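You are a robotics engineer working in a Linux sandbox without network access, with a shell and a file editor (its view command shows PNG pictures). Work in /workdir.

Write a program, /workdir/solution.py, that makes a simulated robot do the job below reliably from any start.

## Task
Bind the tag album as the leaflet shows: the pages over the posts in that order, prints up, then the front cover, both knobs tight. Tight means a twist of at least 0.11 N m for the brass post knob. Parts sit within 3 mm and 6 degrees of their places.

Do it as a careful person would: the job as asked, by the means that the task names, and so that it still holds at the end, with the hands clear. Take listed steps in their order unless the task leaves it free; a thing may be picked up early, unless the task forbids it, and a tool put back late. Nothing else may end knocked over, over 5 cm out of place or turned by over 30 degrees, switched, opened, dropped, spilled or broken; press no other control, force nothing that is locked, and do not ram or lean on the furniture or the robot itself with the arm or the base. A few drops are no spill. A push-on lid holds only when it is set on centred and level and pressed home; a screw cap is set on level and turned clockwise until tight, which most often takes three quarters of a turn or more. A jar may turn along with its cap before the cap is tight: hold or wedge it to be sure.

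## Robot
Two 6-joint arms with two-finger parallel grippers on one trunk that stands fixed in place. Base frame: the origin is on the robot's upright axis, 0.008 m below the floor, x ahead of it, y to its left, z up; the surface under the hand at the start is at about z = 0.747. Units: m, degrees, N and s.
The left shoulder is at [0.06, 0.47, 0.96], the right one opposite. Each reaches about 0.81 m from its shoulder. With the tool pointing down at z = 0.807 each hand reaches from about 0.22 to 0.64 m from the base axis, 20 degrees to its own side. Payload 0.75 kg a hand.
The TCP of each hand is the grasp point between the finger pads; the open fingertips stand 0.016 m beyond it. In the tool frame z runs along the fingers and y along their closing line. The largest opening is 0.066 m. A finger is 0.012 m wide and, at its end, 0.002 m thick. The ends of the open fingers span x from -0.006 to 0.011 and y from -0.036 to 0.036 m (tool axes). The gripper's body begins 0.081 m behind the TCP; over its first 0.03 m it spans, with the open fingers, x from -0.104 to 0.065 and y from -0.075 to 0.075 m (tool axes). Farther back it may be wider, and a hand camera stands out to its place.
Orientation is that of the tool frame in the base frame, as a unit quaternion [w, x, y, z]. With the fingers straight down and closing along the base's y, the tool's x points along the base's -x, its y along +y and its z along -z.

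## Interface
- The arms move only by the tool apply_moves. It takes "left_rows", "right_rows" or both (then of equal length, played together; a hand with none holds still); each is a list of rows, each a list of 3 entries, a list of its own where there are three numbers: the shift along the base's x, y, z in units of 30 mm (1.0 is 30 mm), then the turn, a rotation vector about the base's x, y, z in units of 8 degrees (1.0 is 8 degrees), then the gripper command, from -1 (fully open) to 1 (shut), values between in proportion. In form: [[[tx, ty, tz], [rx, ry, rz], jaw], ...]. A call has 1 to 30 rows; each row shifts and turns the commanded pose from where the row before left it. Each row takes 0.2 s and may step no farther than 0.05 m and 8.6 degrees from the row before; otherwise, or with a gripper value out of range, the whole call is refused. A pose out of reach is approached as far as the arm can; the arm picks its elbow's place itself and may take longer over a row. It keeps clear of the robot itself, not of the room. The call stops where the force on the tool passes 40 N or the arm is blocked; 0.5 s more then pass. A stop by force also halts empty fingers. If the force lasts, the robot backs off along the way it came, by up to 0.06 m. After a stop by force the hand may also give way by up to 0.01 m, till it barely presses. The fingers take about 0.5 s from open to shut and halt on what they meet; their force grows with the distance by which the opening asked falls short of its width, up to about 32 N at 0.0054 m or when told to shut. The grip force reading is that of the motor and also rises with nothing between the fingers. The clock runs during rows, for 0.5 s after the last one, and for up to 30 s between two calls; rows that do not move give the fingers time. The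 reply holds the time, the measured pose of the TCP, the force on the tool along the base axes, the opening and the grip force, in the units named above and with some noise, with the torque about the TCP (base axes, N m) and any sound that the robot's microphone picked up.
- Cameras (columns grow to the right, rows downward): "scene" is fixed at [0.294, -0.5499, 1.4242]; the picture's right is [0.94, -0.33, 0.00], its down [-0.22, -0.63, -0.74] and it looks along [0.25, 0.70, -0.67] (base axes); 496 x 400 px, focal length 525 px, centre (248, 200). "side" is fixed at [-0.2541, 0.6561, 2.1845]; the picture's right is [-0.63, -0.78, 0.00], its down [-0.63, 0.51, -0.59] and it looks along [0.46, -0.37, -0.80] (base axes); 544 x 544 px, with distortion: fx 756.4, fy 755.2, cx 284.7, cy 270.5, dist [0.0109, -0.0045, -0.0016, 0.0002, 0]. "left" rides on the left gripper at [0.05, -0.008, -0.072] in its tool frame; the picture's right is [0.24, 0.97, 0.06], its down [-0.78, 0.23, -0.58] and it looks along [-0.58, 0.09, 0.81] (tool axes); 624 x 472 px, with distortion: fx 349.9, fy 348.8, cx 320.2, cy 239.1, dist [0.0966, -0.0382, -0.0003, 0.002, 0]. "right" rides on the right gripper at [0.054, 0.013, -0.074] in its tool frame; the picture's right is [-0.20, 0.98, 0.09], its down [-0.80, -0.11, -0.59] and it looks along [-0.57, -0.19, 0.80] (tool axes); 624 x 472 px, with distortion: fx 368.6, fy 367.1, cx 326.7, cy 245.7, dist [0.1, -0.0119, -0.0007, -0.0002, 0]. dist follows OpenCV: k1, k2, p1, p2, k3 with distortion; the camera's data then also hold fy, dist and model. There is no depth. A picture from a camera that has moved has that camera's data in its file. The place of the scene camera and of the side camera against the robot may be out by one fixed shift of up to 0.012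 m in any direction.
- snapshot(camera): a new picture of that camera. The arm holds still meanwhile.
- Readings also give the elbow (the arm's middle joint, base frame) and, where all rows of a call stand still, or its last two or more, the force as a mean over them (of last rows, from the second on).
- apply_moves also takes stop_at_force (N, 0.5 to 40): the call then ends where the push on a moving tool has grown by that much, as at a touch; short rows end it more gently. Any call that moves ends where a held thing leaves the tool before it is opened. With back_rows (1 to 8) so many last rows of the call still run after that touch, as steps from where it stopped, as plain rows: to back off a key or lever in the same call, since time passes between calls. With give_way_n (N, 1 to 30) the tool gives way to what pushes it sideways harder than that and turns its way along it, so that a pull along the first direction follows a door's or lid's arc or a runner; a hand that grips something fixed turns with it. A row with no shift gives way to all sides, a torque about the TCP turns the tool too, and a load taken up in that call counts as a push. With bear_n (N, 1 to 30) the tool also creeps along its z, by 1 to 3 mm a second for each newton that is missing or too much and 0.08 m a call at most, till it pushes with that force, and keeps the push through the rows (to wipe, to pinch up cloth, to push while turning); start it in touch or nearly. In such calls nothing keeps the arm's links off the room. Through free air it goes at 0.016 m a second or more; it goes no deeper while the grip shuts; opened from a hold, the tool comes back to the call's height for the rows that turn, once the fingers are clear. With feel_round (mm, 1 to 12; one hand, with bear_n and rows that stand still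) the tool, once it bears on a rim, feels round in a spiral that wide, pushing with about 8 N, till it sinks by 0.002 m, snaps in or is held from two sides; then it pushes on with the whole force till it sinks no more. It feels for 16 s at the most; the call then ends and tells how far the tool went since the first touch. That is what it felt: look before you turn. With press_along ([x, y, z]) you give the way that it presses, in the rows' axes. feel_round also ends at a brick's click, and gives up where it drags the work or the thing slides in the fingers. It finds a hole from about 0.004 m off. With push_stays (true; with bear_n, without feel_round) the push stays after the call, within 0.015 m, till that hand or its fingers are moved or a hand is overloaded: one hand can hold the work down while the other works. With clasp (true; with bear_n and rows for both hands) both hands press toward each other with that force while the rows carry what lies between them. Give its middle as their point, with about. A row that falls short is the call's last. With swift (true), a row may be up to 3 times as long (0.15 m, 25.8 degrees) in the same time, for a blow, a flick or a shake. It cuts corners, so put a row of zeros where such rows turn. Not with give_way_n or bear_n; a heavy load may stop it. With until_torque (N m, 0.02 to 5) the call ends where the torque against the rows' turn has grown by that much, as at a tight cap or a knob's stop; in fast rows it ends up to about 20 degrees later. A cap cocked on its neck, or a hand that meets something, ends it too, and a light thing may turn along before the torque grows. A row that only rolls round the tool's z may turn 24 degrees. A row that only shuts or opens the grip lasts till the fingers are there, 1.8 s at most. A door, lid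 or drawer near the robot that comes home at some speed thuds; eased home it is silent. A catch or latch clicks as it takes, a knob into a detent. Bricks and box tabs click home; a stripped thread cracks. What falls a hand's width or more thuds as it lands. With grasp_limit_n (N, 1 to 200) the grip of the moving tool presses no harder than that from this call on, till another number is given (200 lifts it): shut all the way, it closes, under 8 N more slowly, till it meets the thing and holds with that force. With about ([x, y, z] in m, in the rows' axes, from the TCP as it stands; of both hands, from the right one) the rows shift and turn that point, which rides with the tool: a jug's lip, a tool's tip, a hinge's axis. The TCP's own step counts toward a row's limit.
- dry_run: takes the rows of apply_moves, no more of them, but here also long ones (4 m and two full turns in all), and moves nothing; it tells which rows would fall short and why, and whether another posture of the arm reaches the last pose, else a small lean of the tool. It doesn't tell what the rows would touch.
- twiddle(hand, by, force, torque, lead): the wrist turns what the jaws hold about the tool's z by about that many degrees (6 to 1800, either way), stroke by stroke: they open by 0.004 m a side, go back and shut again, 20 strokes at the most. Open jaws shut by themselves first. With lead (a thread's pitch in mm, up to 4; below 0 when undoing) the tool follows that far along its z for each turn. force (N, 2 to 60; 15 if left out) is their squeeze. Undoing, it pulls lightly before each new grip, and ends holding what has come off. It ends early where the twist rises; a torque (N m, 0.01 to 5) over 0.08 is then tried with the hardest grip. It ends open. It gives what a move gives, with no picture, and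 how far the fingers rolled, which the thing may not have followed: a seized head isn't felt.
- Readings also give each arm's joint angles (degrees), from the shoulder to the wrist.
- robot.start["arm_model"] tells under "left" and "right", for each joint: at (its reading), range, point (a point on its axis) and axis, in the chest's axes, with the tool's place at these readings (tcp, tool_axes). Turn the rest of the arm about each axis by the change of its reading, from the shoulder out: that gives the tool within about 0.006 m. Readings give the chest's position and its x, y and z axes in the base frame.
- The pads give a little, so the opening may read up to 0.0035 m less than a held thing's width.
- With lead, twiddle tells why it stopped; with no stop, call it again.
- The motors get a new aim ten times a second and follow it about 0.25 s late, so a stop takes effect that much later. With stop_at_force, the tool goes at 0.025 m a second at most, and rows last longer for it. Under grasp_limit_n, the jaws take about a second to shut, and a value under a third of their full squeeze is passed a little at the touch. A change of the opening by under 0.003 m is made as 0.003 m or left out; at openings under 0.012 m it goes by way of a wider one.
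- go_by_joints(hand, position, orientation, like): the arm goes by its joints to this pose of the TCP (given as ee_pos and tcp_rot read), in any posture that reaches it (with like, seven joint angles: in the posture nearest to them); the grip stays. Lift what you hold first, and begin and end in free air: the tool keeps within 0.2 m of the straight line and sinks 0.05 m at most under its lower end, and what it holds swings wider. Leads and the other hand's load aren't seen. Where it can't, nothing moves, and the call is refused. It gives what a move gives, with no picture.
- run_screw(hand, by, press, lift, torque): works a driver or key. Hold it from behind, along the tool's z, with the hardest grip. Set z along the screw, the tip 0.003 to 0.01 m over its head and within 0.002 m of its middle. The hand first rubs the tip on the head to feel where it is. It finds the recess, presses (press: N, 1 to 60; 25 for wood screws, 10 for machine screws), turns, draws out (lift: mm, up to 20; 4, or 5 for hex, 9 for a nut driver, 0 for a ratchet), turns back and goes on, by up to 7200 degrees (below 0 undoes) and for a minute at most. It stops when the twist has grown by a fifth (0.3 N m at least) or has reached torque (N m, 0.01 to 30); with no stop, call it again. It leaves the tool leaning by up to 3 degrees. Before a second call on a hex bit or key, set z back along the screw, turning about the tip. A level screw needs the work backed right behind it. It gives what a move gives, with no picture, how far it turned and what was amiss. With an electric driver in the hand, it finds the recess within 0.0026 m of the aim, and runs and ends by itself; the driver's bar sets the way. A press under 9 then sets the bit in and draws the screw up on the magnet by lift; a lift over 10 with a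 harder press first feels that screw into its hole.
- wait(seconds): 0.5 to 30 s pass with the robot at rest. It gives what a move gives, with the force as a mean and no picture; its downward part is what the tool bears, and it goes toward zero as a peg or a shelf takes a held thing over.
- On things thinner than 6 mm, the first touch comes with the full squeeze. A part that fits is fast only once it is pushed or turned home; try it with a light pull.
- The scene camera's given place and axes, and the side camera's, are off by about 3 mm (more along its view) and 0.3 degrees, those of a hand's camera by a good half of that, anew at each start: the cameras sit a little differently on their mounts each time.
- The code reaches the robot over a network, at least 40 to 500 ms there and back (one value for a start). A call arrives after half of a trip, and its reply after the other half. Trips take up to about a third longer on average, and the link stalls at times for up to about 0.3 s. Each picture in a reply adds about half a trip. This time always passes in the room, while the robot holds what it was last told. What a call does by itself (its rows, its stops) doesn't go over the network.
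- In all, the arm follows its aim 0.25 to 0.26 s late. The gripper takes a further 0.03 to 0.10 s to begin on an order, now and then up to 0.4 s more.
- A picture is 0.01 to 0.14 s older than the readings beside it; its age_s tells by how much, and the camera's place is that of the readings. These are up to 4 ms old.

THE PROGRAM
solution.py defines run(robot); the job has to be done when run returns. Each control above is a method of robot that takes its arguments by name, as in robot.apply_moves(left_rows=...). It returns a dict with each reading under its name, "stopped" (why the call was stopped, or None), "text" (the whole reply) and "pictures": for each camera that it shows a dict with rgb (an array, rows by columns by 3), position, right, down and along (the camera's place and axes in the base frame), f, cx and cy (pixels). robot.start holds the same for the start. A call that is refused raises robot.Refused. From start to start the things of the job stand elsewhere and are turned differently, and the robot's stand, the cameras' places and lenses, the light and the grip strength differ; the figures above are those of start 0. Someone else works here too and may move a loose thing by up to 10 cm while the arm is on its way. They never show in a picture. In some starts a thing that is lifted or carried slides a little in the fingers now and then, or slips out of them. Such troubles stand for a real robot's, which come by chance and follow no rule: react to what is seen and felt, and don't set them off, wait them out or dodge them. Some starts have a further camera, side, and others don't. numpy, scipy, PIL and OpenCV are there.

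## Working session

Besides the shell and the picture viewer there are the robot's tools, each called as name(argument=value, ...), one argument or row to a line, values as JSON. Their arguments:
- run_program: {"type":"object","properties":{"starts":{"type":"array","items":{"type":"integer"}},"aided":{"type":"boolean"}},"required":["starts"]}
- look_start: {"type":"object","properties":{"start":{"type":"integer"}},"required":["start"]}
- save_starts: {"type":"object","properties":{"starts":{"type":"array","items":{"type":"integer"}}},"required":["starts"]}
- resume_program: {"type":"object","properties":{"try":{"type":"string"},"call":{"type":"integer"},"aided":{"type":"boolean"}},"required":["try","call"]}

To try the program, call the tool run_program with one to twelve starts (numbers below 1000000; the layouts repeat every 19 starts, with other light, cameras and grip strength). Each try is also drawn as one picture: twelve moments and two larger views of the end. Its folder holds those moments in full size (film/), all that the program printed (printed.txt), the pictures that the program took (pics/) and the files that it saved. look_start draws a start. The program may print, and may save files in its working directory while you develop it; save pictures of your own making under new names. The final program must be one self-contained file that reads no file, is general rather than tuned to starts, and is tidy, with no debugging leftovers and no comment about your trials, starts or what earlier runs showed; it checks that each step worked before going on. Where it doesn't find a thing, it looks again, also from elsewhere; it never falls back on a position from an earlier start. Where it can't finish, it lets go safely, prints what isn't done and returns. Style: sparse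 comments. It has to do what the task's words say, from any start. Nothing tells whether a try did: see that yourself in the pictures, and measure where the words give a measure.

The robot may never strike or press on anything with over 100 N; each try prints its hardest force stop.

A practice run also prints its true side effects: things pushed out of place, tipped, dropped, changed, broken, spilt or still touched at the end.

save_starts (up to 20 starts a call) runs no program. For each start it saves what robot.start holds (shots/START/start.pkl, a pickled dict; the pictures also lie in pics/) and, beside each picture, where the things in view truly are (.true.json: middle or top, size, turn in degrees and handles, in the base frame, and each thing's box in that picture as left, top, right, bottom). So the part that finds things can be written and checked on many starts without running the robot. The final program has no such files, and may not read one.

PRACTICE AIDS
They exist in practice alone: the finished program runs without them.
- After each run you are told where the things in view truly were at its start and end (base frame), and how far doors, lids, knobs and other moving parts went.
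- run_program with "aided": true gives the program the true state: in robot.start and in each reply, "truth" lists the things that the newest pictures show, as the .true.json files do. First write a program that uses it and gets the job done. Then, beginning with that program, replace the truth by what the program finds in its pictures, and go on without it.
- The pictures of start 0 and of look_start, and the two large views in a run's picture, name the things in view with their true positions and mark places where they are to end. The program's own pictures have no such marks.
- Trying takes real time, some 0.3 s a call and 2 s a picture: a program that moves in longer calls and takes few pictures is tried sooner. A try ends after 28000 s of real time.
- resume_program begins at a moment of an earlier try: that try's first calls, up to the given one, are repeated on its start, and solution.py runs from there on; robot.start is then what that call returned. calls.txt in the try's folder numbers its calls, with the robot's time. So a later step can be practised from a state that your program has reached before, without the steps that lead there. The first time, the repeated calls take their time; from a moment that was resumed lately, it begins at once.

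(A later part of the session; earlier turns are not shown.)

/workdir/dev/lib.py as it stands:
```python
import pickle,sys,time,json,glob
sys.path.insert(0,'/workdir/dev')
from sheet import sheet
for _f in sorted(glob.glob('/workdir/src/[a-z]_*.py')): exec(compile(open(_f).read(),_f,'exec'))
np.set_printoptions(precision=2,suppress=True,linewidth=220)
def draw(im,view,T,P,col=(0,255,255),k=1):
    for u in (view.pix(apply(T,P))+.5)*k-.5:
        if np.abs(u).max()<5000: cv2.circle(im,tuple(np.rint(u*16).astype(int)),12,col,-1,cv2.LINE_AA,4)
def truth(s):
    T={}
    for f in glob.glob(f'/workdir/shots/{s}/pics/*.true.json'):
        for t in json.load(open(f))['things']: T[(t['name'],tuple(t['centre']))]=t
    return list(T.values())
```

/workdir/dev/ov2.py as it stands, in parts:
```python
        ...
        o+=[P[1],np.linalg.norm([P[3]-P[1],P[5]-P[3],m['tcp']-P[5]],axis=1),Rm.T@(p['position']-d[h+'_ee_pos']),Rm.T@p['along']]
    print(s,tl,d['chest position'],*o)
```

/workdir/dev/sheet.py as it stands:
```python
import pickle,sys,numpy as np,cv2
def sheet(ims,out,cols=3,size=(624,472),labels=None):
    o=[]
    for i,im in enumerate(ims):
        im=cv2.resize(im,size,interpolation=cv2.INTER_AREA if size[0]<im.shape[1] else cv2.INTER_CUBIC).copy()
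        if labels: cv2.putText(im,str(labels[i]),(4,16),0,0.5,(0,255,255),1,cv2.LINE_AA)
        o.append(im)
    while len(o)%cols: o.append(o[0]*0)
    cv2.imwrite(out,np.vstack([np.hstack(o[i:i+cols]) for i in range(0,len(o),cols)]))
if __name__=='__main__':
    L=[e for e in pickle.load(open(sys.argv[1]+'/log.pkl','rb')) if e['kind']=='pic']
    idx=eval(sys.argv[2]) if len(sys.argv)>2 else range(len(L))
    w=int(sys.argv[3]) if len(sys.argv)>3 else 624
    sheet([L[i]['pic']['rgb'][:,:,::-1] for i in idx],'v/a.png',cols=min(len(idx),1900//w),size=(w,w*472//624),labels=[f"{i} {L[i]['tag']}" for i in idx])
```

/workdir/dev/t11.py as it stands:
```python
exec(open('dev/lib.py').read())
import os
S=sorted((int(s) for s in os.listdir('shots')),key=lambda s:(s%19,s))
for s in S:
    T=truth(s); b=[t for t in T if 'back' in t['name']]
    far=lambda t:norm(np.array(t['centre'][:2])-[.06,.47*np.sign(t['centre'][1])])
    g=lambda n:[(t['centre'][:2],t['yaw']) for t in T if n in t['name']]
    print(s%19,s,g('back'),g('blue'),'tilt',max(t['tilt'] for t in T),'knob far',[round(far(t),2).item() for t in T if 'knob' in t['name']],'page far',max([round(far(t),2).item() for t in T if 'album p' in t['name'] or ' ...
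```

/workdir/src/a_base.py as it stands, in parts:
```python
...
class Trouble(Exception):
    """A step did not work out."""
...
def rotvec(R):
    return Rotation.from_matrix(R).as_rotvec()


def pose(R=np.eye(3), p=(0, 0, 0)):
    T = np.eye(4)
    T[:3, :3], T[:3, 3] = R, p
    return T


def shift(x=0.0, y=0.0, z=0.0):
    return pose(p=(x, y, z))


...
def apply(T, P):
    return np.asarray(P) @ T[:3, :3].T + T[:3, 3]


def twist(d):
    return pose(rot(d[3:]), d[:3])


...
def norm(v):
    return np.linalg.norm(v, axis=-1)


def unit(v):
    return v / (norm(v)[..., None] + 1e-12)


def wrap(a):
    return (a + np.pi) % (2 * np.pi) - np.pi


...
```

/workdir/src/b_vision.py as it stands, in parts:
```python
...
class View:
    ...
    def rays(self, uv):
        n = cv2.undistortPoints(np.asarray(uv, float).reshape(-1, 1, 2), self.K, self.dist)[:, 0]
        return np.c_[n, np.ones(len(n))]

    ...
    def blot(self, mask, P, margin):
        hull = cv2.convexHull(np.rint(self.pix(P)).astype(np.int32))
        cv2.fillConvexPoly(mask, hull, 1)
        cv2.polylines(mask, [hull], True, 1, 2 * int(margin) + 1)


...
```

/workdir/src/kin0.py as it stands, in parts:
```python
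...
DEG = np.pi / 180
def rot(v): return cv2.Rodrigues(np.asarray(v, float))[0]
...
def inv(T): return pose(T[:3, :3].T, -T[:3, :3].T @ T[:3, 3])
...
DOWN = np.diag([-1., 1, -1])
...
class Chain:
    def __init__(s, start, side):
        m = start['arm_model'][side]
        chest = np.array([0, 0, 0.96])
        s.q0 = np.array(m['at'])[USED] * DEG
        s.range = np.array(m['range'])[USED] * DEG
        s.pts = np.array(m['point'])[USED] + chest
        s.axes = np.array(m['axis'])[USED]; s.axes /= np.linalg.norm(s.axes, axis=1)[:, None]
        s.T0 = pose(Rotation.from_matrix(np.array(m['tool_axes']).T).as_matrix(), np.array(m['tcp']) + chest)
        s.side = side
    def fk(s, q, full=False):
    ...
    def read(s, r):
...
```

```bash
cd /workdir && sed -i "s/t\['tilt'\]/t.get('tilt',0)/" dev/t11.py && python3 dev/t11.py
```

```text
0 0 [([0.51, 0.073], 124.0)] [([0.486, -0.161], 119.0)] tilt 0 knob far [0.61, 0.54] page far 0.71
0 19 [([0.51, 0.073], 124.0)] [([0.486, -0.161], 119.0)] tilt 0 knob far [0.61, 0.54] page far 0.71
0 500023 [([0.51, 0.073], 124.0)] [([0.486, -0.161], 119.0)] tilt 0 knob far [0.61, 0.54] page far 0.71
1 1 [([0.516, -0.005], 48.0)] [([0.584, 0.138], 76.0)] tilt 0 knob far [0.59, 0.48] page far 0.63
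1 523432 [([0.516, -0.005], 48.0)] [([0.584, 0.138], 76.0)] tilt 0 knob far [0.59, 0.48] page far 0.63
2 2 [([0.542, -0.065], -100.0)] [([0.488, -0.23], -77.0)] tilt 0 knob far [0.57, 0.49] page far 0.66
3 3 [([0.441, 0.069], -8.0)] [([0.472, 0.212], 109.0)] tilt 0 knob far [0.58, 0.5] page far 0.66
3 100019 [([0.441, 0.069], -8.0)] [([0.472, 0.212], 109.0)] tilt 0 knob far [0.58, 0.5] page far 0.66
4 4 [([0.515, -0.041], 46.0)] [([0.625, 0.159], 74.0)] tilt 0 knob far [0.55, 0.47] page far 0.64
4 64338 [([0.515, -0.041], 46.0)] [([0.625, 0.159], 74.0)] tilt 0 knob far [0.55, 0.46] page far 0.64
4 123428 [([0.515, -0.041], 46.0)] [([0.625, 0.159], 74.0)] tilt 0 knob far [0.55, 0.46] page far 0.64
4 600024 [([0.515, -0.041], 46.0)] [([0.625, 0.159], 74.0)] tilt 0 knob far [0.55, 0.46] page far 0.64
5 5 [([0.522, 0.002], -117.0)] [([0.463, -0.147], 118.0)] tilt 0 knob far [0.52, 0.46] page far 0.68
5 623433 [([0.522, 0.002], -117.0)] [([0.463, -0.147], 118.0)] tilt 0 knob far [0.52, 0.46] page far 0.68
6 6 [([0.492, -0.025], -92.0)] [([0.607, 0.174], -105.0)] tilt 0 knob far [0.56, 0.46] page far 0.66
7 7 [([0.483, 0.078], 24.0)] [([0.595, 0.252], -83.0)] tilt 0 knob far [0.53, 0.44] page far 0.68
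7 200020 [([0.483, 0.078], 24.0)] [([0.595, 0.252], -83.0)] tilt 0 knob far [0.53, 0.44] page far 0.68
8 8 [([0.526, 0.023], 21.0)] [([0.509, -0.226], 121.0)] tilt 0 knob far [0.59, 0.49] page far 0.68
8 223429 [([0.526, 0.023], 21.0)] [([0.509, -0.226], 121.0)] tilt 0 knob far [0.59, 0.49] page far 0.68
8 700025 [([0.526, 0.023], 21.0)] [([0.509, -0.226], 121.0)] tilt 0 knob far [0.59, 0.49] page far 0.68
9 9 [([0.509, 0.129], -103.0)] [([0.44, 0.246], -110.0)] tilt 0 knob far [0.59, 0.45] page far 0.66
9 723434 [([0.509, 0.129], -103.0)] [([0.44, 0.247], -110.0)] tilt 0 knob far [0.59, 0.45] page far 0.66
10 10 [([0.506, 0.014], -92.0)] [([0.579, 0.164], -101.0)] tilt 0 knob far [0.57, 0.49] page far 0.67
11 11 [([0.535, 0.045], -94.0)] [([0.46, 0.279], 83.0)] tilt 0 knob far [0.54, 0.46] page far 0.67
11 300021 [([0.535, 0.045], -94.0)] [([0.46, 0.279], 83.0)] tilt 0 knob far [0.54, 0.46] page far 0.67
12 12 [([0.547, -0.044], -130.0)] [([0.481, -0.345], -94.0)] tilt 0 knob far [0.55, 0.47] page far 0.69
12 323430 [([0.547, -0.044], -130.0)] [([0.481, -0.345], -94.0)] tilt 0 knob far [0.55, 0.47] page far 0.69
12 800026 [([0.547, -0.044], -130.0)] [([0.481, -0.345], -94.0)] tilt 0 knob far [0.55, 0.47] page far 0.69
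13 13 [([0.509, 0.032], -10.0)] [([0.519, 0.209], -58.0)] tilt 0 knob far [0.57, 0.48] page far 0.67
13 823435 [([0.509, 0.032], -10.0)] [([0.519, 0.209], -58.0)] tilt 0 knob far [0.57, 0.48] page far 0.67
14 14 [([0.48, 0.092], 95.0)] [([0.596, 0.339], 102.0)] tilt 0 knob far [0.57, 0.49] page far 0.67
15 15 [([0.474, 0.016], -167.0)] [([0.609, -0.188], -97.0)] tilt 0 knob far [0.49, 0.42] page far 0.67
15 400022 [([0.474, 0.016], -167.0)] [([0.609, -0.188], -97.0)] tilt 0 knob far [0.49, 0.42] page far 0.67
16 16 [([0.514, -0.048], -38.0)] [([0.66, -0.184], 85.0)] tilt 0 knob far [0.59, 0.47] page far 0.66
16 54337 [([0.514, -0.048], -38.0)] [([0.66, -0.185], 85.0)] tilt 0 knob far [0.59, 0.47] page far 0.66
16 423431 [([0.514, -0.048], -38.0)] [([0.66, -0.184], 85.0)] tilt 0 knob far [0.59, 0.47] page far 0.66
16 900027 [([0.514, -0.048], -38.0)] [([0.66, -0.185], 85.0)] tilt 0 knob far [0.59, 0.47] page far 0.66
17 17 [([0.461, -0.04], -50.0)] [([0.632, -0.208], -78.0)] tilt 0 knob far [0.57, 0.49] page far 0.69
17 923436 [([0.461, -0.04], -50.0)] [([0.632, -0.208], -78.0)] tilt 0 knob far [0.57, 0.49] page far 0.69
18 18 [([0.471, 0.068], 57.0)] [([0.627, 0.283], -104.0)] tilt 0 knob far [0.62, 0.58] page far 0.69
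```

```bash
cd /workdir && cat > dev/t12.py <<'EOF'
exec(open('src/kin0.py').read())
exec(open('dev/lib.py').read())
L=[e for e in pickle.load(open('runs/003_start0/log.pkl','rb')) if e['kind']=='pic']
C=Chain(pickle.load(open('shots/0/start.pkl','rb')),'right')
v=View(L[0]['pic']); M=inv(C.fk(L[0]['q']))@v.T
print([L[i]['width'] for i in (0,7,8,9,10)])
def tri(obs,sg):
    A=[];b=[]
    for w,uv in obs:
        d=unit(M[:3,:3]@v.rays(uv)[0]); P=np.eye(3)-np.outer(d,d); A.append(P); b.append(P@(M[:3,3]-Y*sg*w/2e3))
    return np.linalg.lstsq(np.vstack(A),np.concatenate(b),rcond=None)[0]/MM
print(tri([(66,(234,211)),(33,(289,204)),(0,(345,196))],-1))
print(tri([(66,(245,238)),(33,(297,233))],-1))
print(tri([(66,(88,340)),(33,(178,330)),(0,(268,322))],-1))
print(tri([(33,(72,332)),(0,(163,322))],-1))
print(tri([(66,(474,180)),(33,(409,188)),(0,(346,196))],1))
print(tri([(66,(475,211)),(33,(411,218))],1))
print(tri([(33,(610,284)),(0,(490,297))],1))
sheet([L[i]['pic']['rgb'][:,:,::-1] for i in (16,15)],'v/a.png',cols=2,size=(936,708))
EOF
python3 dev/t12.py; python3 - <<'EOF'
import cv2,numpy as np
a=cv2.imread('/workdir/shots/0/pics/000_side.png'); b=cv2.imread('/workdir/shots/600024/pics/000_side.png')
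print(a.shape,b.shape)
f=lambda x:cv2.resize((255*(x/255.)**.6).astype(np.uint8),(936,936*x.shape[0]//x.shape[1]))
a,b=f(a),f(b);h=min(len(a),len(b))
cv2.imwrite('/workdir/v/a.png',np.vstack([cv2.imread('/workdir/v/a.png'),np.hstack([a[:h],b[:h]])]))
EOF
```

```text
[0.066, 0.0499, 0.033, 0.0169, 0.0]
[ 5.27  0.01 16.86]
[-4.24  0.24 16.1 ]
[ 10.48  -9.38 -33.16]
[ 13.55 -26.44 -34.08]
[ 5.23  0.39 16.51]
[-3.72  0.55 15.5 ]
[  7.04  26.33 -26.88]
(544, 544, 3) (544, 544, 3)
```

View /workdir/v/a.png

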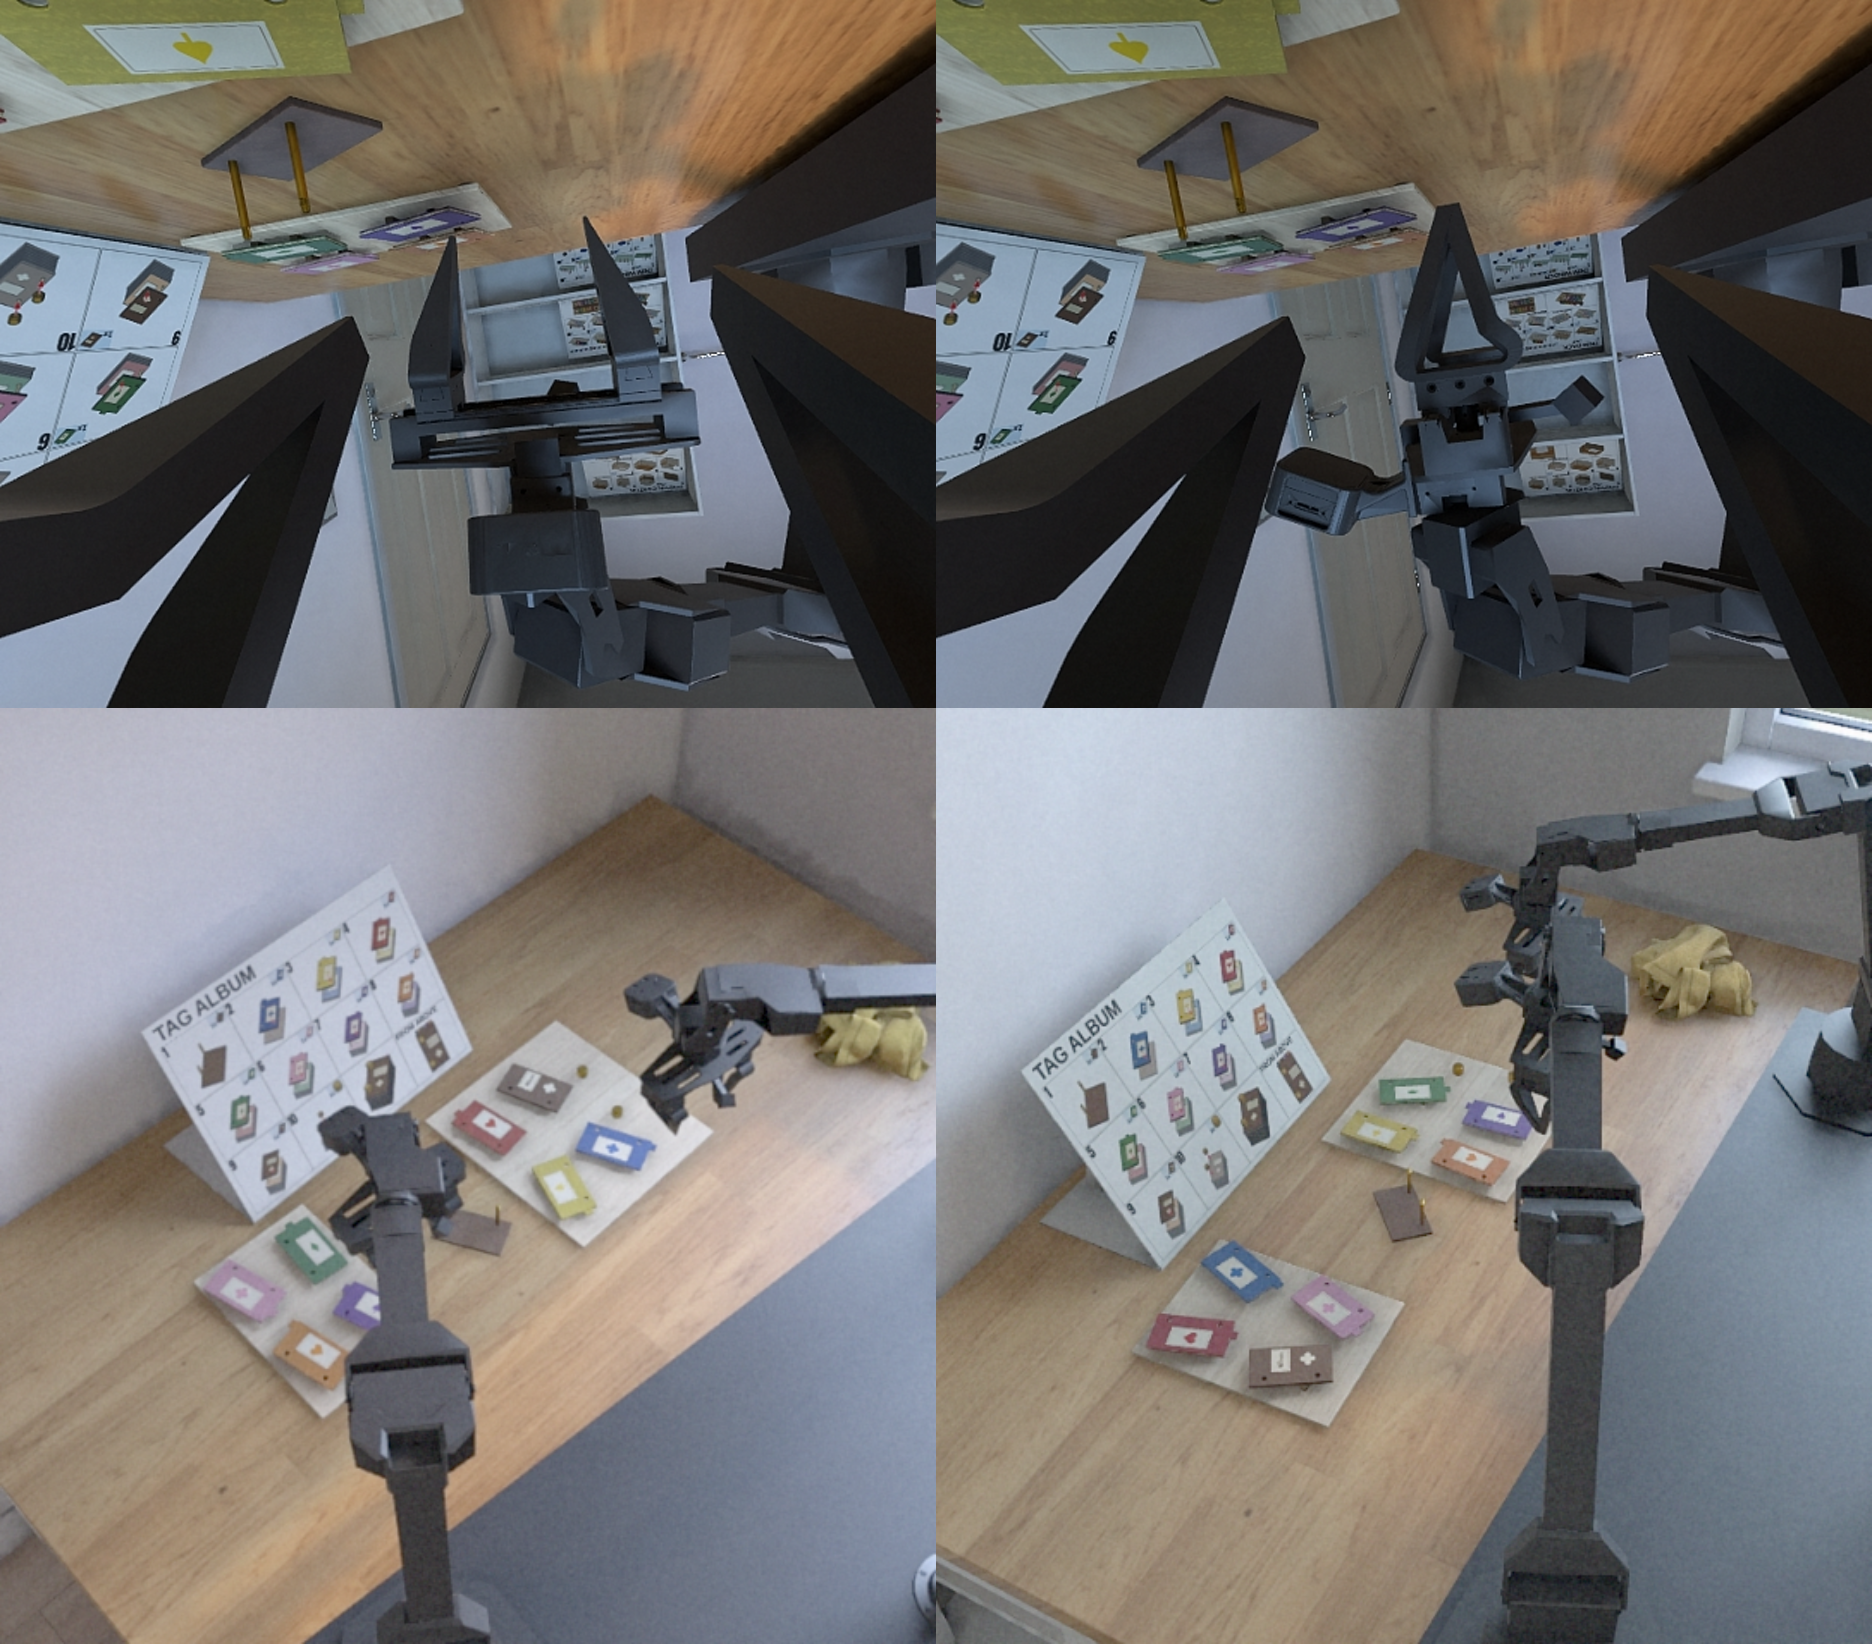

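```bash
cd /workdir && cat > dev/t12.py <<'EOF'
exec(open('src/kin0.py').read())
exec(open('dev/lib.py').read())
L=[e for e in pickle.load(open('runs/003_start0/log.pkl','rb')) if e['kind']=='pic']
st=pickle.load(open('shots/0/start.pkl','rb'))
SEC=np.array([(16.3,4.8,2),(-29,18.5,16),(-36,25,18),(-46,28,20)])*MM
ims=[]
for i in (0,7,8,9,12,16):
    C=Chain(st,L[i]['side']); v=View(L[i]['pic']); M=inv(C.fk(L[i]['q']))@v.T
    im=(255*(v.rgb[:,:,::-1]/255.)**.6).astype(np.uint8).copy(); m=np.zeros(im.shape[:2],np.uint8)
    for sg in (-1,1):
        S=[[(a*w,sg*(L[i]['width']/2+b*t),z) for a in(-1,1) for b in (0,1)] for z,w,t in SEC]
        for a,b in zip(S,S[1:]): v.blot(m,apply(inv(M),a+b),0)
    cv2.drawContours(im,cv2.findContours(m,0,1)[0],-1,(0,255,255)); ims.append(im)
sheet(ims,'v/a.png',size=(520,393))
def plane(v,a,b):
    r=v.rays([a,b])@v.T[:3,:3].T; n=unit(np.cross(*r)); return n,n@v.T[:3,3]
P=[plane(View(st['pictures']['side']),np.array([440,936])*544/936,np.array([936,450])*544/936),plane(View(L[16]['pic']),np.array([686,232])/1.5,np.array([936,72])/1.5),plane(View(L[16]['pic']),np.array([690,280])/1.5,np.array([936,200])/1.5),plane(View(pickle.load(open('shots/600024/start.pkl','rb'))['pictures']['side']),np.array([496,936])*544/936,np.array([850,345])*544/936)]
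np.set_printoptions(precision=3)
for n,d in P: print(n,d,'x at z=.75,.8,.85',[(d-n[2]*z)/n[0] for z in (.75,.8,.85)])
EOF
python3 dev/t12.py
```

```text
[-0.968 -0.095 -0.23 ] -0.31955637871951786 x at z=.75,.8,.85 [np.float64(0.15157868278530573), np.float64(0.13968598275843383), np.float64(0.12779328273156196)]
[-0.418 -0.002  0.908] 0.6366956234277833 x at z=.75,.8,.85 [np.float64(0.1067569468003812), np.float64(0.21541309252626092), np.float64(0.3240692382521404)]
[-0.173 -0.027  0.985] 0.8048316337866124 x at z=.75,.8,.85 [np.float64(-0.3843742732322957), np.float64(-0.09928711855109605), np.float64(0.18580003613010362)]
[-0.969  0.002 -0.246] -0.36452381145139334 x at z=.75,.8,.85 [np.float64(0.18544192403716966), np.float64(0.1727299808757477), np.float64(0.1600180377143257)]
```

View /workdir/v/a.png

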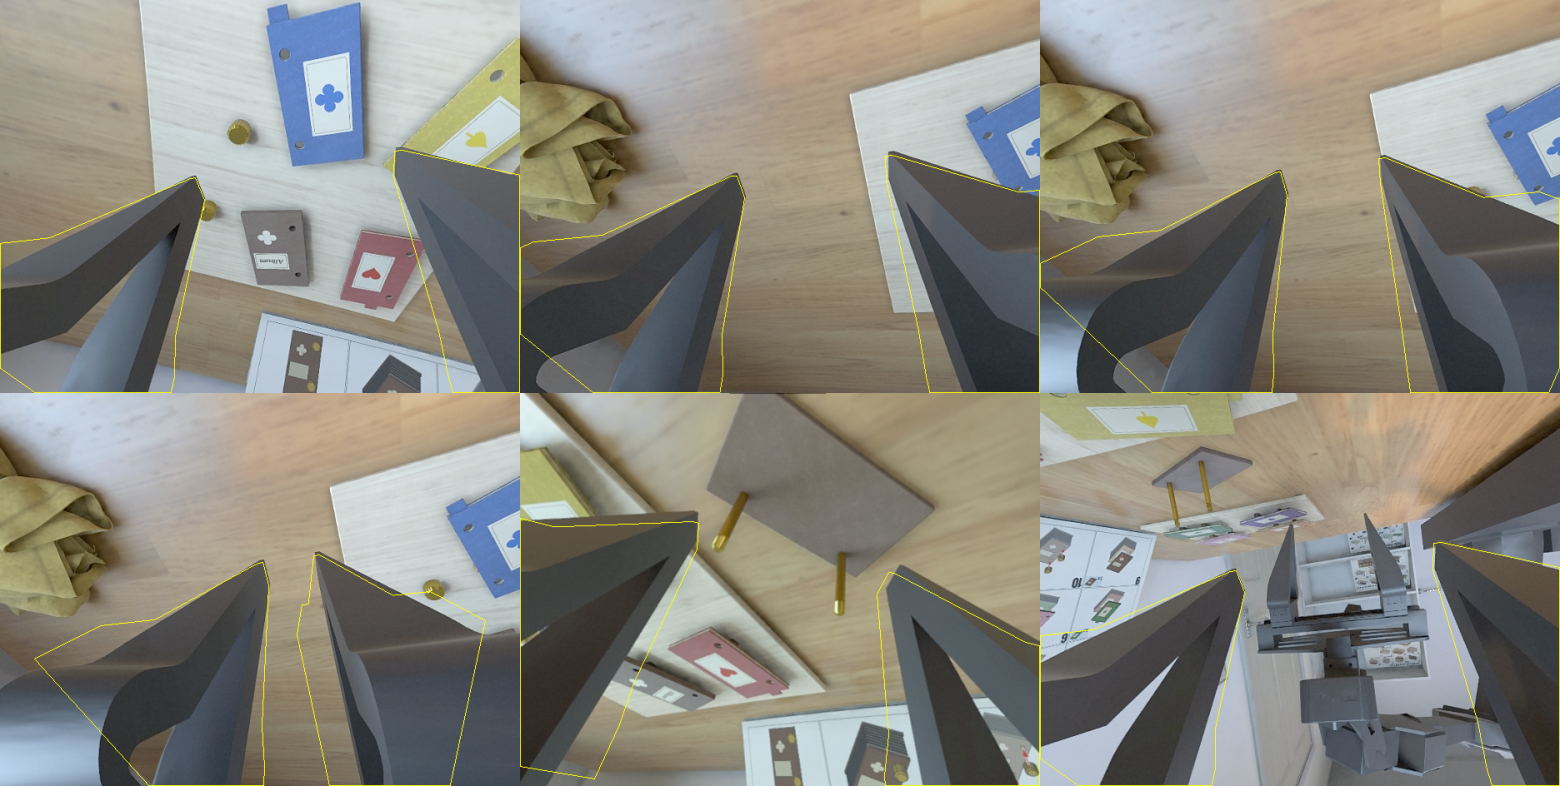

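```bash
cd /workdir && python3 - <<'EOF'
import pickle
st=pickle.load(open('shots/0/start.pkl','rb'))
print(st.keys()); print(st['arm_model']['left']); print(st['arm_model']['right']['range'],st['arm_model']['right']['axis'])
EOF
cat > src/c_arm.py <<'EOF'


# ---------------------------------------------------------------- the arms

JOINTS = [0, 1, 3, 4, 5, 6]
SHOULDER, WRIST = 1, [3, 4, 5]
FRICTION = np.array([0.18, 1.27, 0.4, 0.15, 0.22, 0.16]) * DEG
SCATTER = np.array([0.1, 0.2, 0.2, 0.1, 0.15, 0.1]) * DEG
REACH, OPEN, TIP = 0.588, 66 * MM, 16 * MM
# Sections through a finger: z, half width, inner face and outer face.
FINGER = np.array([(16.3, 4.8, 0, 2), (-29, 17.5, 3, 17), (-36, 23, 4, 22), (-50, 28, 5, 32)]) * MM


class Halted(Trouble):
    """A move was cut short."""


def hand_pose(p, yaw=0.0, lean=0.0):
    """Fingers down, turned by yaw and leaning so that they point away from the camera."""
    return pose(rot(Z * yaw) @ rot(-Y * lean) @ DOWN, p)


def heading(T):
    return np.arctan2(-T[0, 1], T[1, 1])


class Arm:
    """One arm. Joint values are readings; poses are true ones, after the calibration."""

    def __init__(self, robot, side):
        start, model = robot.start, robot.start['arm_model'][side]
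        self.robot, self.side, self.other = robot, side, None
        chest = np.round(start['chest position'], 3)
        self.q0 = np.array(model['at'])[JOINTS] * DEG
        self.range = np.array(model['range'])[JOINTS] * DEG
        self.points = np.array(model['point'])[JOINTS] + chest
        self.axes = unit(np.array(model['axis'])[JOINTS])
        self.T0 = pose(Rotation.from_matrix(np.transpose(model['tool_axes'])).as_matrix(), model['tcp'] + chest)
        self.shoulder, self.wrist = self.points[1], apply(inv(self.T0), self.points[4])
        self.sign = np.sign(self.shoulder[1])
        self.offset, self.mount_error = np.zeros(6), np.zeros(6)
        self.read(start)
        self.mount = inv(self.at()) @ View(robot.snapshot(camera=side)['pictures'][side]).T
        self.mask_margin = 14
        self.command, self.opening, self.queue = self.q.copy(), OPEN, []
        # Lag filter: errors of the commanded pose (6), sag gains (3) and a local joint bias (6).
        self.lag = np.r_[np.zeros(6), np.array([-3.2, -1.0, 0.5]) * DEG, np.zeros(6)]
        self.lag_cov = np.diag(np.r_[np.zeros(6), np.array([0.7, 1.2, 1.0]) * DEG, SCATTER] ** 2)
        self.lose_command()

    def chain(self, q):
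        """The model's tool pose, Jacobian and joint points at these angles."""
        T, A, P = np.eye(4), np.zeros((6, 3)), np.zeros((6, 3))
        for j, (axis, point) in enumerate(zip(self.axes, self.points)):
            A[j], P[j] = T[:3, :3] @ axis, apply(T, point)
            R = rot(axis * (q[j] - self.q0[j]))
            T = T @ pose(R, point - R @ point)
        T = T @ self.T0
        return T, np.vstack([np.cross(A, T[:3, 3] - P).T, A.T]), P

    def at(self, q=None):
        return self.chain((self.q if q is None else q) + self.offset)[0]

    def eye(self):
        return self.mount @ twist(self.mount_error)

    def stretch(self, T):
        return norm(apply(T, self.wrist) - self.shoulder)

    def within_reach(self, T):
        out = apply(T, self.wrist) - self.shoulder
        beyond = norm(out[:2]) - np.sqrt(max(REACH ** 2 - out[2] ** 2, 0))
        return shift(*(-unit(out[:2]) * max(beyond, 0))) @ T

    def solve(self, T, q=None):
        """Joint readings for a true pose."""
        fresh = q is None
        if fresh:
            out, out0 = apply(T, self.wrist) - self.shoulder, self.points[4] - self.shoulder
            swing = wrap(np.arctan2(out[1], out[0]) - np.arctan2(out0[1], out0[0]))
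            q = np.r_[self.q0[0] + swing * self.axes[0, 2], np.array([35, 70, 0, 75, 0]) * DEG]
            F, J, _ = self.chain(q)
            q[5] = wrap(heading(T) - heading(F)) * np.sign(J[5, 5])
        for _ in range(40):
            F, J, _ = self.chain(q + self.offset)
            miss = np.r_[T[:3, 3] - F[:3, 3], rotvec(T[:3, :3] @ F[:3, :3].T)]
            if np.abs(miss).max() < 1e-5:
                return np.r_[q[:5], wrap(q[5])] if fresh else q
            step = np.linalg.solve(J.T @ J + 1e-7 * np.eye(6), J.T @ miss)
            q = q + step * min(1, 0.3 / np.abs(step).max())
            q[2] = max(q[2], 15 * DEG)
        raise Trouble(f'a pose is out of the {self.side} arm\'s reach')

    def can(self, T):
        if self.stretch(T) > REACH + 1e-4:
            return False
        try:
            q = self.solve(T)
        except Trouble:
            return False
        spare = np.array([5, 1, 5, 10, 6, 18]) * DEG
        return bool(np.all((q > self.range[:, 0] + spare) & (q < self.range[:, 1] - spare)) and q[4] > 15 * DEG)

    def read(self, reply):
        """Takes the joints from all the rounded readings together."""
        q = np.array(reply[f'{self.side}_joint angles'])[JOINTS] * DEG
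        F, J, P = self.chain(q)
        R = Rotation.from_quat(np.roll(reply[f'{self.side}_tcp_rot'], -1)).as_matrix()
        elbow = np.zeros((3, 6))
        elbow[:, :2] = np.cross(J[3:, :2].T, P[2] - P[:2]).T
        rounding = np.repeat([1.5e-4, 8e-4, 3e-4, 7e-4, 7e-4], 3)
        miss = np.r_[reply[f'{self.side}_ee_pos'] - F[:3, 3], rotvec(R @ F[:3, :3].T),
                     reply[f'{self.side}_elbow'] - P[2], np.zeros(6)]
        rows = np.vstack([J, elbow, np.eye(6)]) / rounding[:, None]
        self.q = q + np.linalg.lstsq(rows, miss / rounding, rcond=None)[0]
        self.width = reply[f'{self.side}_grip_width']

    def lag_rows(self, q):
        """How the filter's states add to command minus reading."""
        F, J, P = self.chain(q)
        A = J[3:].T
        arm, tool = np.sum(np.cross(P[4] - P, Z) * A, 1), A @ np.cross(F[:3, 2], Z) * 0.1
        sag = np.zeros((6, 3))
        sag[[1, 2, 4], [0, 1, 2]] = -arm[1], -arm[2] - 0.6 * tool[2], -tool[4]
        axes = np.eye(6)
        axes[3:, 3:] = F[:3, :3]
        return np.hstack([-np.linalg.solve(J, axes), sag, np.eye(6)])

    def lose_command(self):
        self.command = self.q + self.lag_rows(self.q) @ self.lag
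        self.lag_cov[:6] = self.lag_cov[:, :6] = 0
        self.lag_cov[:6, :6] = np.diag(np.r_[np.array([4, 4, 10]) * MM, np.full(3, DEG)] ** 2)
        self.queue = []

    def learn(self, before, way):
        """Updates the lag filter after a move through free air."""
        fade = np.r_[np.ones(9), np.full(6, np.exp(-norm(self.q - before) / (25 * DEG) - 0.03))]
        self.lag *= fade
        P = self.lag_cov * np.outer(fade, fade) + np.diag((1 - fade ** 2) * np.r_[np.zeros(9), 1.3 * SCATTER] ** 2)
        H = self.lag_rows(self.q)
        miss = self.command - self.q - FRICTION * way - H @ self.lag
        noise = np.where(way == 0, 3 * FRICTION + 0.5 * DEG, SCATTER) ** 2
        gain = P @ H.T @ np.linalg.inv(H @ P @ H.T + np.diag(noise))
        self.lag += gain @ miss
        self.lag_cov = P - gain @ H @ P
        self.command = self.command - H[:, :6] @ self.lag[:6]
        self.lag[:6] = 0

    def plan(self, path, speed):
        """Queues rows along these joint values, each joint led by its friction."""
        last = self.q
        self.before, self.way = self.q, np.zeros(6)
        for q in path:
            self.way = np.where(np.abs(q - last) > 0.02 * DEG, np.sign(q - last), self.way)
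            goal, last = q + self.lag_rows(q) @ self.lag + FRICTION * self.way, q
            for n in itertools.count(1):
                poses = [self.chain(c)[0] for c in np.linspace(self.command, goal, n + 1)]
                steps = np.array([(b[:3, 3] - a[:3, 3], rotvec(b[:3, :3] @ a[:3, :3].T))
                                  for a, b in zip(poses, poses[1:])])
                if np.all(norm(steps) < [0.045 * speed, 8.4 * DEG]):
                    break
            self.queue += [[(p / 0.03).tolist(), (r / (8 * DEG)).tolist()] for p, r in steps]
            self.command = goal

    def play(self, touching=False, **options):
        """Plays the queued rows, together with any that the other arm has waiting."""
        arms = [arm for arm in (self, self.other) if arm.queue]
        while any(arm.queue for arm in arms):
            n = min(30, max(len(arm.queue) for arm in arms))
            rows = {}
            for arm in arms:
                jaw = float(np.clip(1 - 2 * arm.opening / OPEN, -1, 1))
                rows[f'{arm.side}_rows'] = [row + [jaw] for row in (arm.queue + [[[0, 0, 0]] * 2] * n)[:n]]
                arm.queue = arm.queue[n:]
            reply = self.robot.apply_moves(**rows, **options)
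            self.read(reply)
            self.other.read(reply)
            if reply['stopped']:
                for arm in arms:
                    arm.lose_command()
                raise Halted(f'the {self.side} arm was stopped: {reply["stopped"]}')
        for arm in arms:
            if arm is not self or not touching:
                arm.learn(arm.before, arm.way)

    def follow(self, path, speed=1.0, touching=False, **options):
        self.plan(path, speed)
        self.play(touching, **options)

    def route(self, *goals):
        """Joint values along straight lines through these poses, turning the way the wrist allows."""
        path = [self.q]
        for goal in goals:
            here, J, _ = self.chain(path[-1] + self.offset)
            rough = (self.solve(goal) - path[-1])[[0, 5]] @ np.sign(J[5, [0, 5]])
            turn = rough + wrap(heading(goal) - heading(here) - rough)
            tip = rotvec(rot(-Z * turn) @ goal[:3, :3] @ here[:3, :3].T)
            line = goal[:3, 3] - here[:3, 3]
            n = int(max(norm(line) / 0.038, np.hypot(turn, norm(tip)) / (8 * DEG))) + 1
            for a in np.arange(1, n) / n:
                T = pose(rot(Z * turn * a) @ rot(tip * a) @ here[:3, :3], here[:3, 3] + line * a)
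                path.append(self.solve(self.within_reach(T), path[-1]))
            path.append(self.solve(goal, path[-1]))
        return path[1:]

    def go(self, *goals, speed=1.0, touching=False):
        if self.queue:
            self.play()
        self.follow(self.route(*goals), speed, touching)

    def grip(self, opening, force=None):
        self.opening = opening
        self.queue += [[[0, 0, 0]] * 2]
        self.play(True, **({} if force is None else {'grasp_limit_n': force}))

    def swung(self, q, point, z):
        """These joints, with the shoulder alone turned till a point of the tool is at height z."""
        q = q.copy()
        for _ in range(3):
            F, J, P = self.chain(q + self.offset)
            p = apply(F, point)
            q[SHOULDER] += (z - p[2]) / np.cross(J[3:, SHOULDER], p - P[SHOULDER])[2]
        return q

    def above(self, T, point, height):
        return self.at(self.swung(self.solve(T), point, apply(T, point)[2] + height))

    def aim(self, T, point, within, turn=1 * DEG, tries=7):
        """Trims the wrist, so that a swing of the shoulder brings the point to where T has it."""
        goal = apply(T, point)
        for n in range(tries + 1):
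            F, J, P = self.chain(self.swung(self.q, point, goal[2]) + self.offset)
            p = apply(F, point)
            miss = np.r_[(goal - p)[:2], wrap(heading(T) - heading(F))]
            if n == tries or norm(miss / [within, within, turn]) < 1 + 0.1 * n:
                return miss
            A = J[3:, WRIST].T
            trim = np.zeros(6)
            trim[WRIST] = np.linalg.solve(np.vstack([np.cross(A, p - P[WRIST]).T[:2], A[:, 2]]), miss)
            share = np.abs(trim[WRIST]) / [within / 0.2, within / 0.2, turn]
            trim[WRIST] *= (share > 0.5) | (share == share.max())
            # Small steps stick, so each joint takes a run-up.
            run_up = self.q + trim - np.sign(trim) * np.maximum(np.abs(trim), 1.3 * DEG)
            self.follow([run_up, run_up, self.q + trim])

    def swing(self, point, z, touching=False):
        goal = self.swung(self.q, point, z)
        n = int(abs(goal - self.q)[SHOULDER] / (0.6 * DEG)) + 1
        self.follow(np.linspace(self.q, goal, n + 1)[1:], touching=touching)
        return apply(self.at(), point)[2]

    def blot_fingers(self, view, width):
        back = inv(self.eye())
        for side in (-1, 1):
            cuts = [[(x, side * (width / 2 + y), z) for x in (-half, half) for y in faces] for z, half, *faces in FINGER]
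            for a, b in zip(cuts, cuts[1:]):
                view.blot(view.hidden, apply(back, a + b), self.mask_margin)

    def look(self):
        view = View(self.robot.snapshot(camera=self.side)['pictures'][self.side])
        view.T = self.at() @ self.eye()
        self.blot_fingers(view, self.width)
        return view
EOF
```

```text
dict_keys(['stopped', 'text', 'clock', 'left_ee_pos', 'left_tcp_rot', 'left_wrist_force', 'left_ft_torque', 'left_grip_width', 'left_gripper_force', 'left_joint angles', 'left_elbow', 'right_ee_pos', 'right_tcp_rot', 'right_wrist_force', 'right_ft_torque', 'right_grip_width', 'right_gripper_force', 'right_joint angles', 'right_elbow', 'chest position', 'chest axes', 'pictures', 'arm_model'])
{'at': [32.72, 11.58, 0.0, 85.79, 0.01, 83.41, 32.59], 'range': [[-175.0, 175.0], [-104.0, 70.0], [0.0, 0.0], [2.0, 178.0], [-175.0, 175.0], [-105.0, 126.0], [-175.0, 175.0]], 'point': [[0.06, 0.47, -0.0481], [0.06, 0.47, 0.0], [0.06, 0.47, 0.0], [0.1598, 0.4059, 0.2819], [0.3266, 0.2987, 0.2563], [0.4101, 0.2451, 0.2434], [0.4088, 0.2458, 0.1387]], 'axis': [[0.0, 0.0, -1.0], [0.5405, 0.8413, 0.0], [0.0, 0.0, 0.0], [0.5405, 0.8413, 0.0], [-0.8344, 0.5361, 0.1284], [0.5405, 0.8413, -0.0002], [0.0117, -0.0073, 0.9999]], 'slides': [False, False, False, False, False, False, False], 'tcp': [0.4078, 0.2465, 0.0437], 'tool_axes': [[-0.9999, 0.0014, 0.0109], [0.0015, 1.0, 0.0072], [-0.0109, 0.0073, -0.9999]]}
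[[-175.0, 175.0], [-104.0, 70.0], [0.0, 0.0], [2.0, 178.0], [-175.0, 175.0], [-105.0, 126.0], [-175.0, 175.0]] [[0.0, 0.0, 1.0], [-0.7884, 0.6152, 0.0], [0.0, 0.0, 0.0], [-0.7884, 0.6152, 0.0], [0.6152, 0.7883, -0.0075], [-0.7884, 0.6152, 0.0026], [-0.0099, -0.0085, -0.9999]]
```

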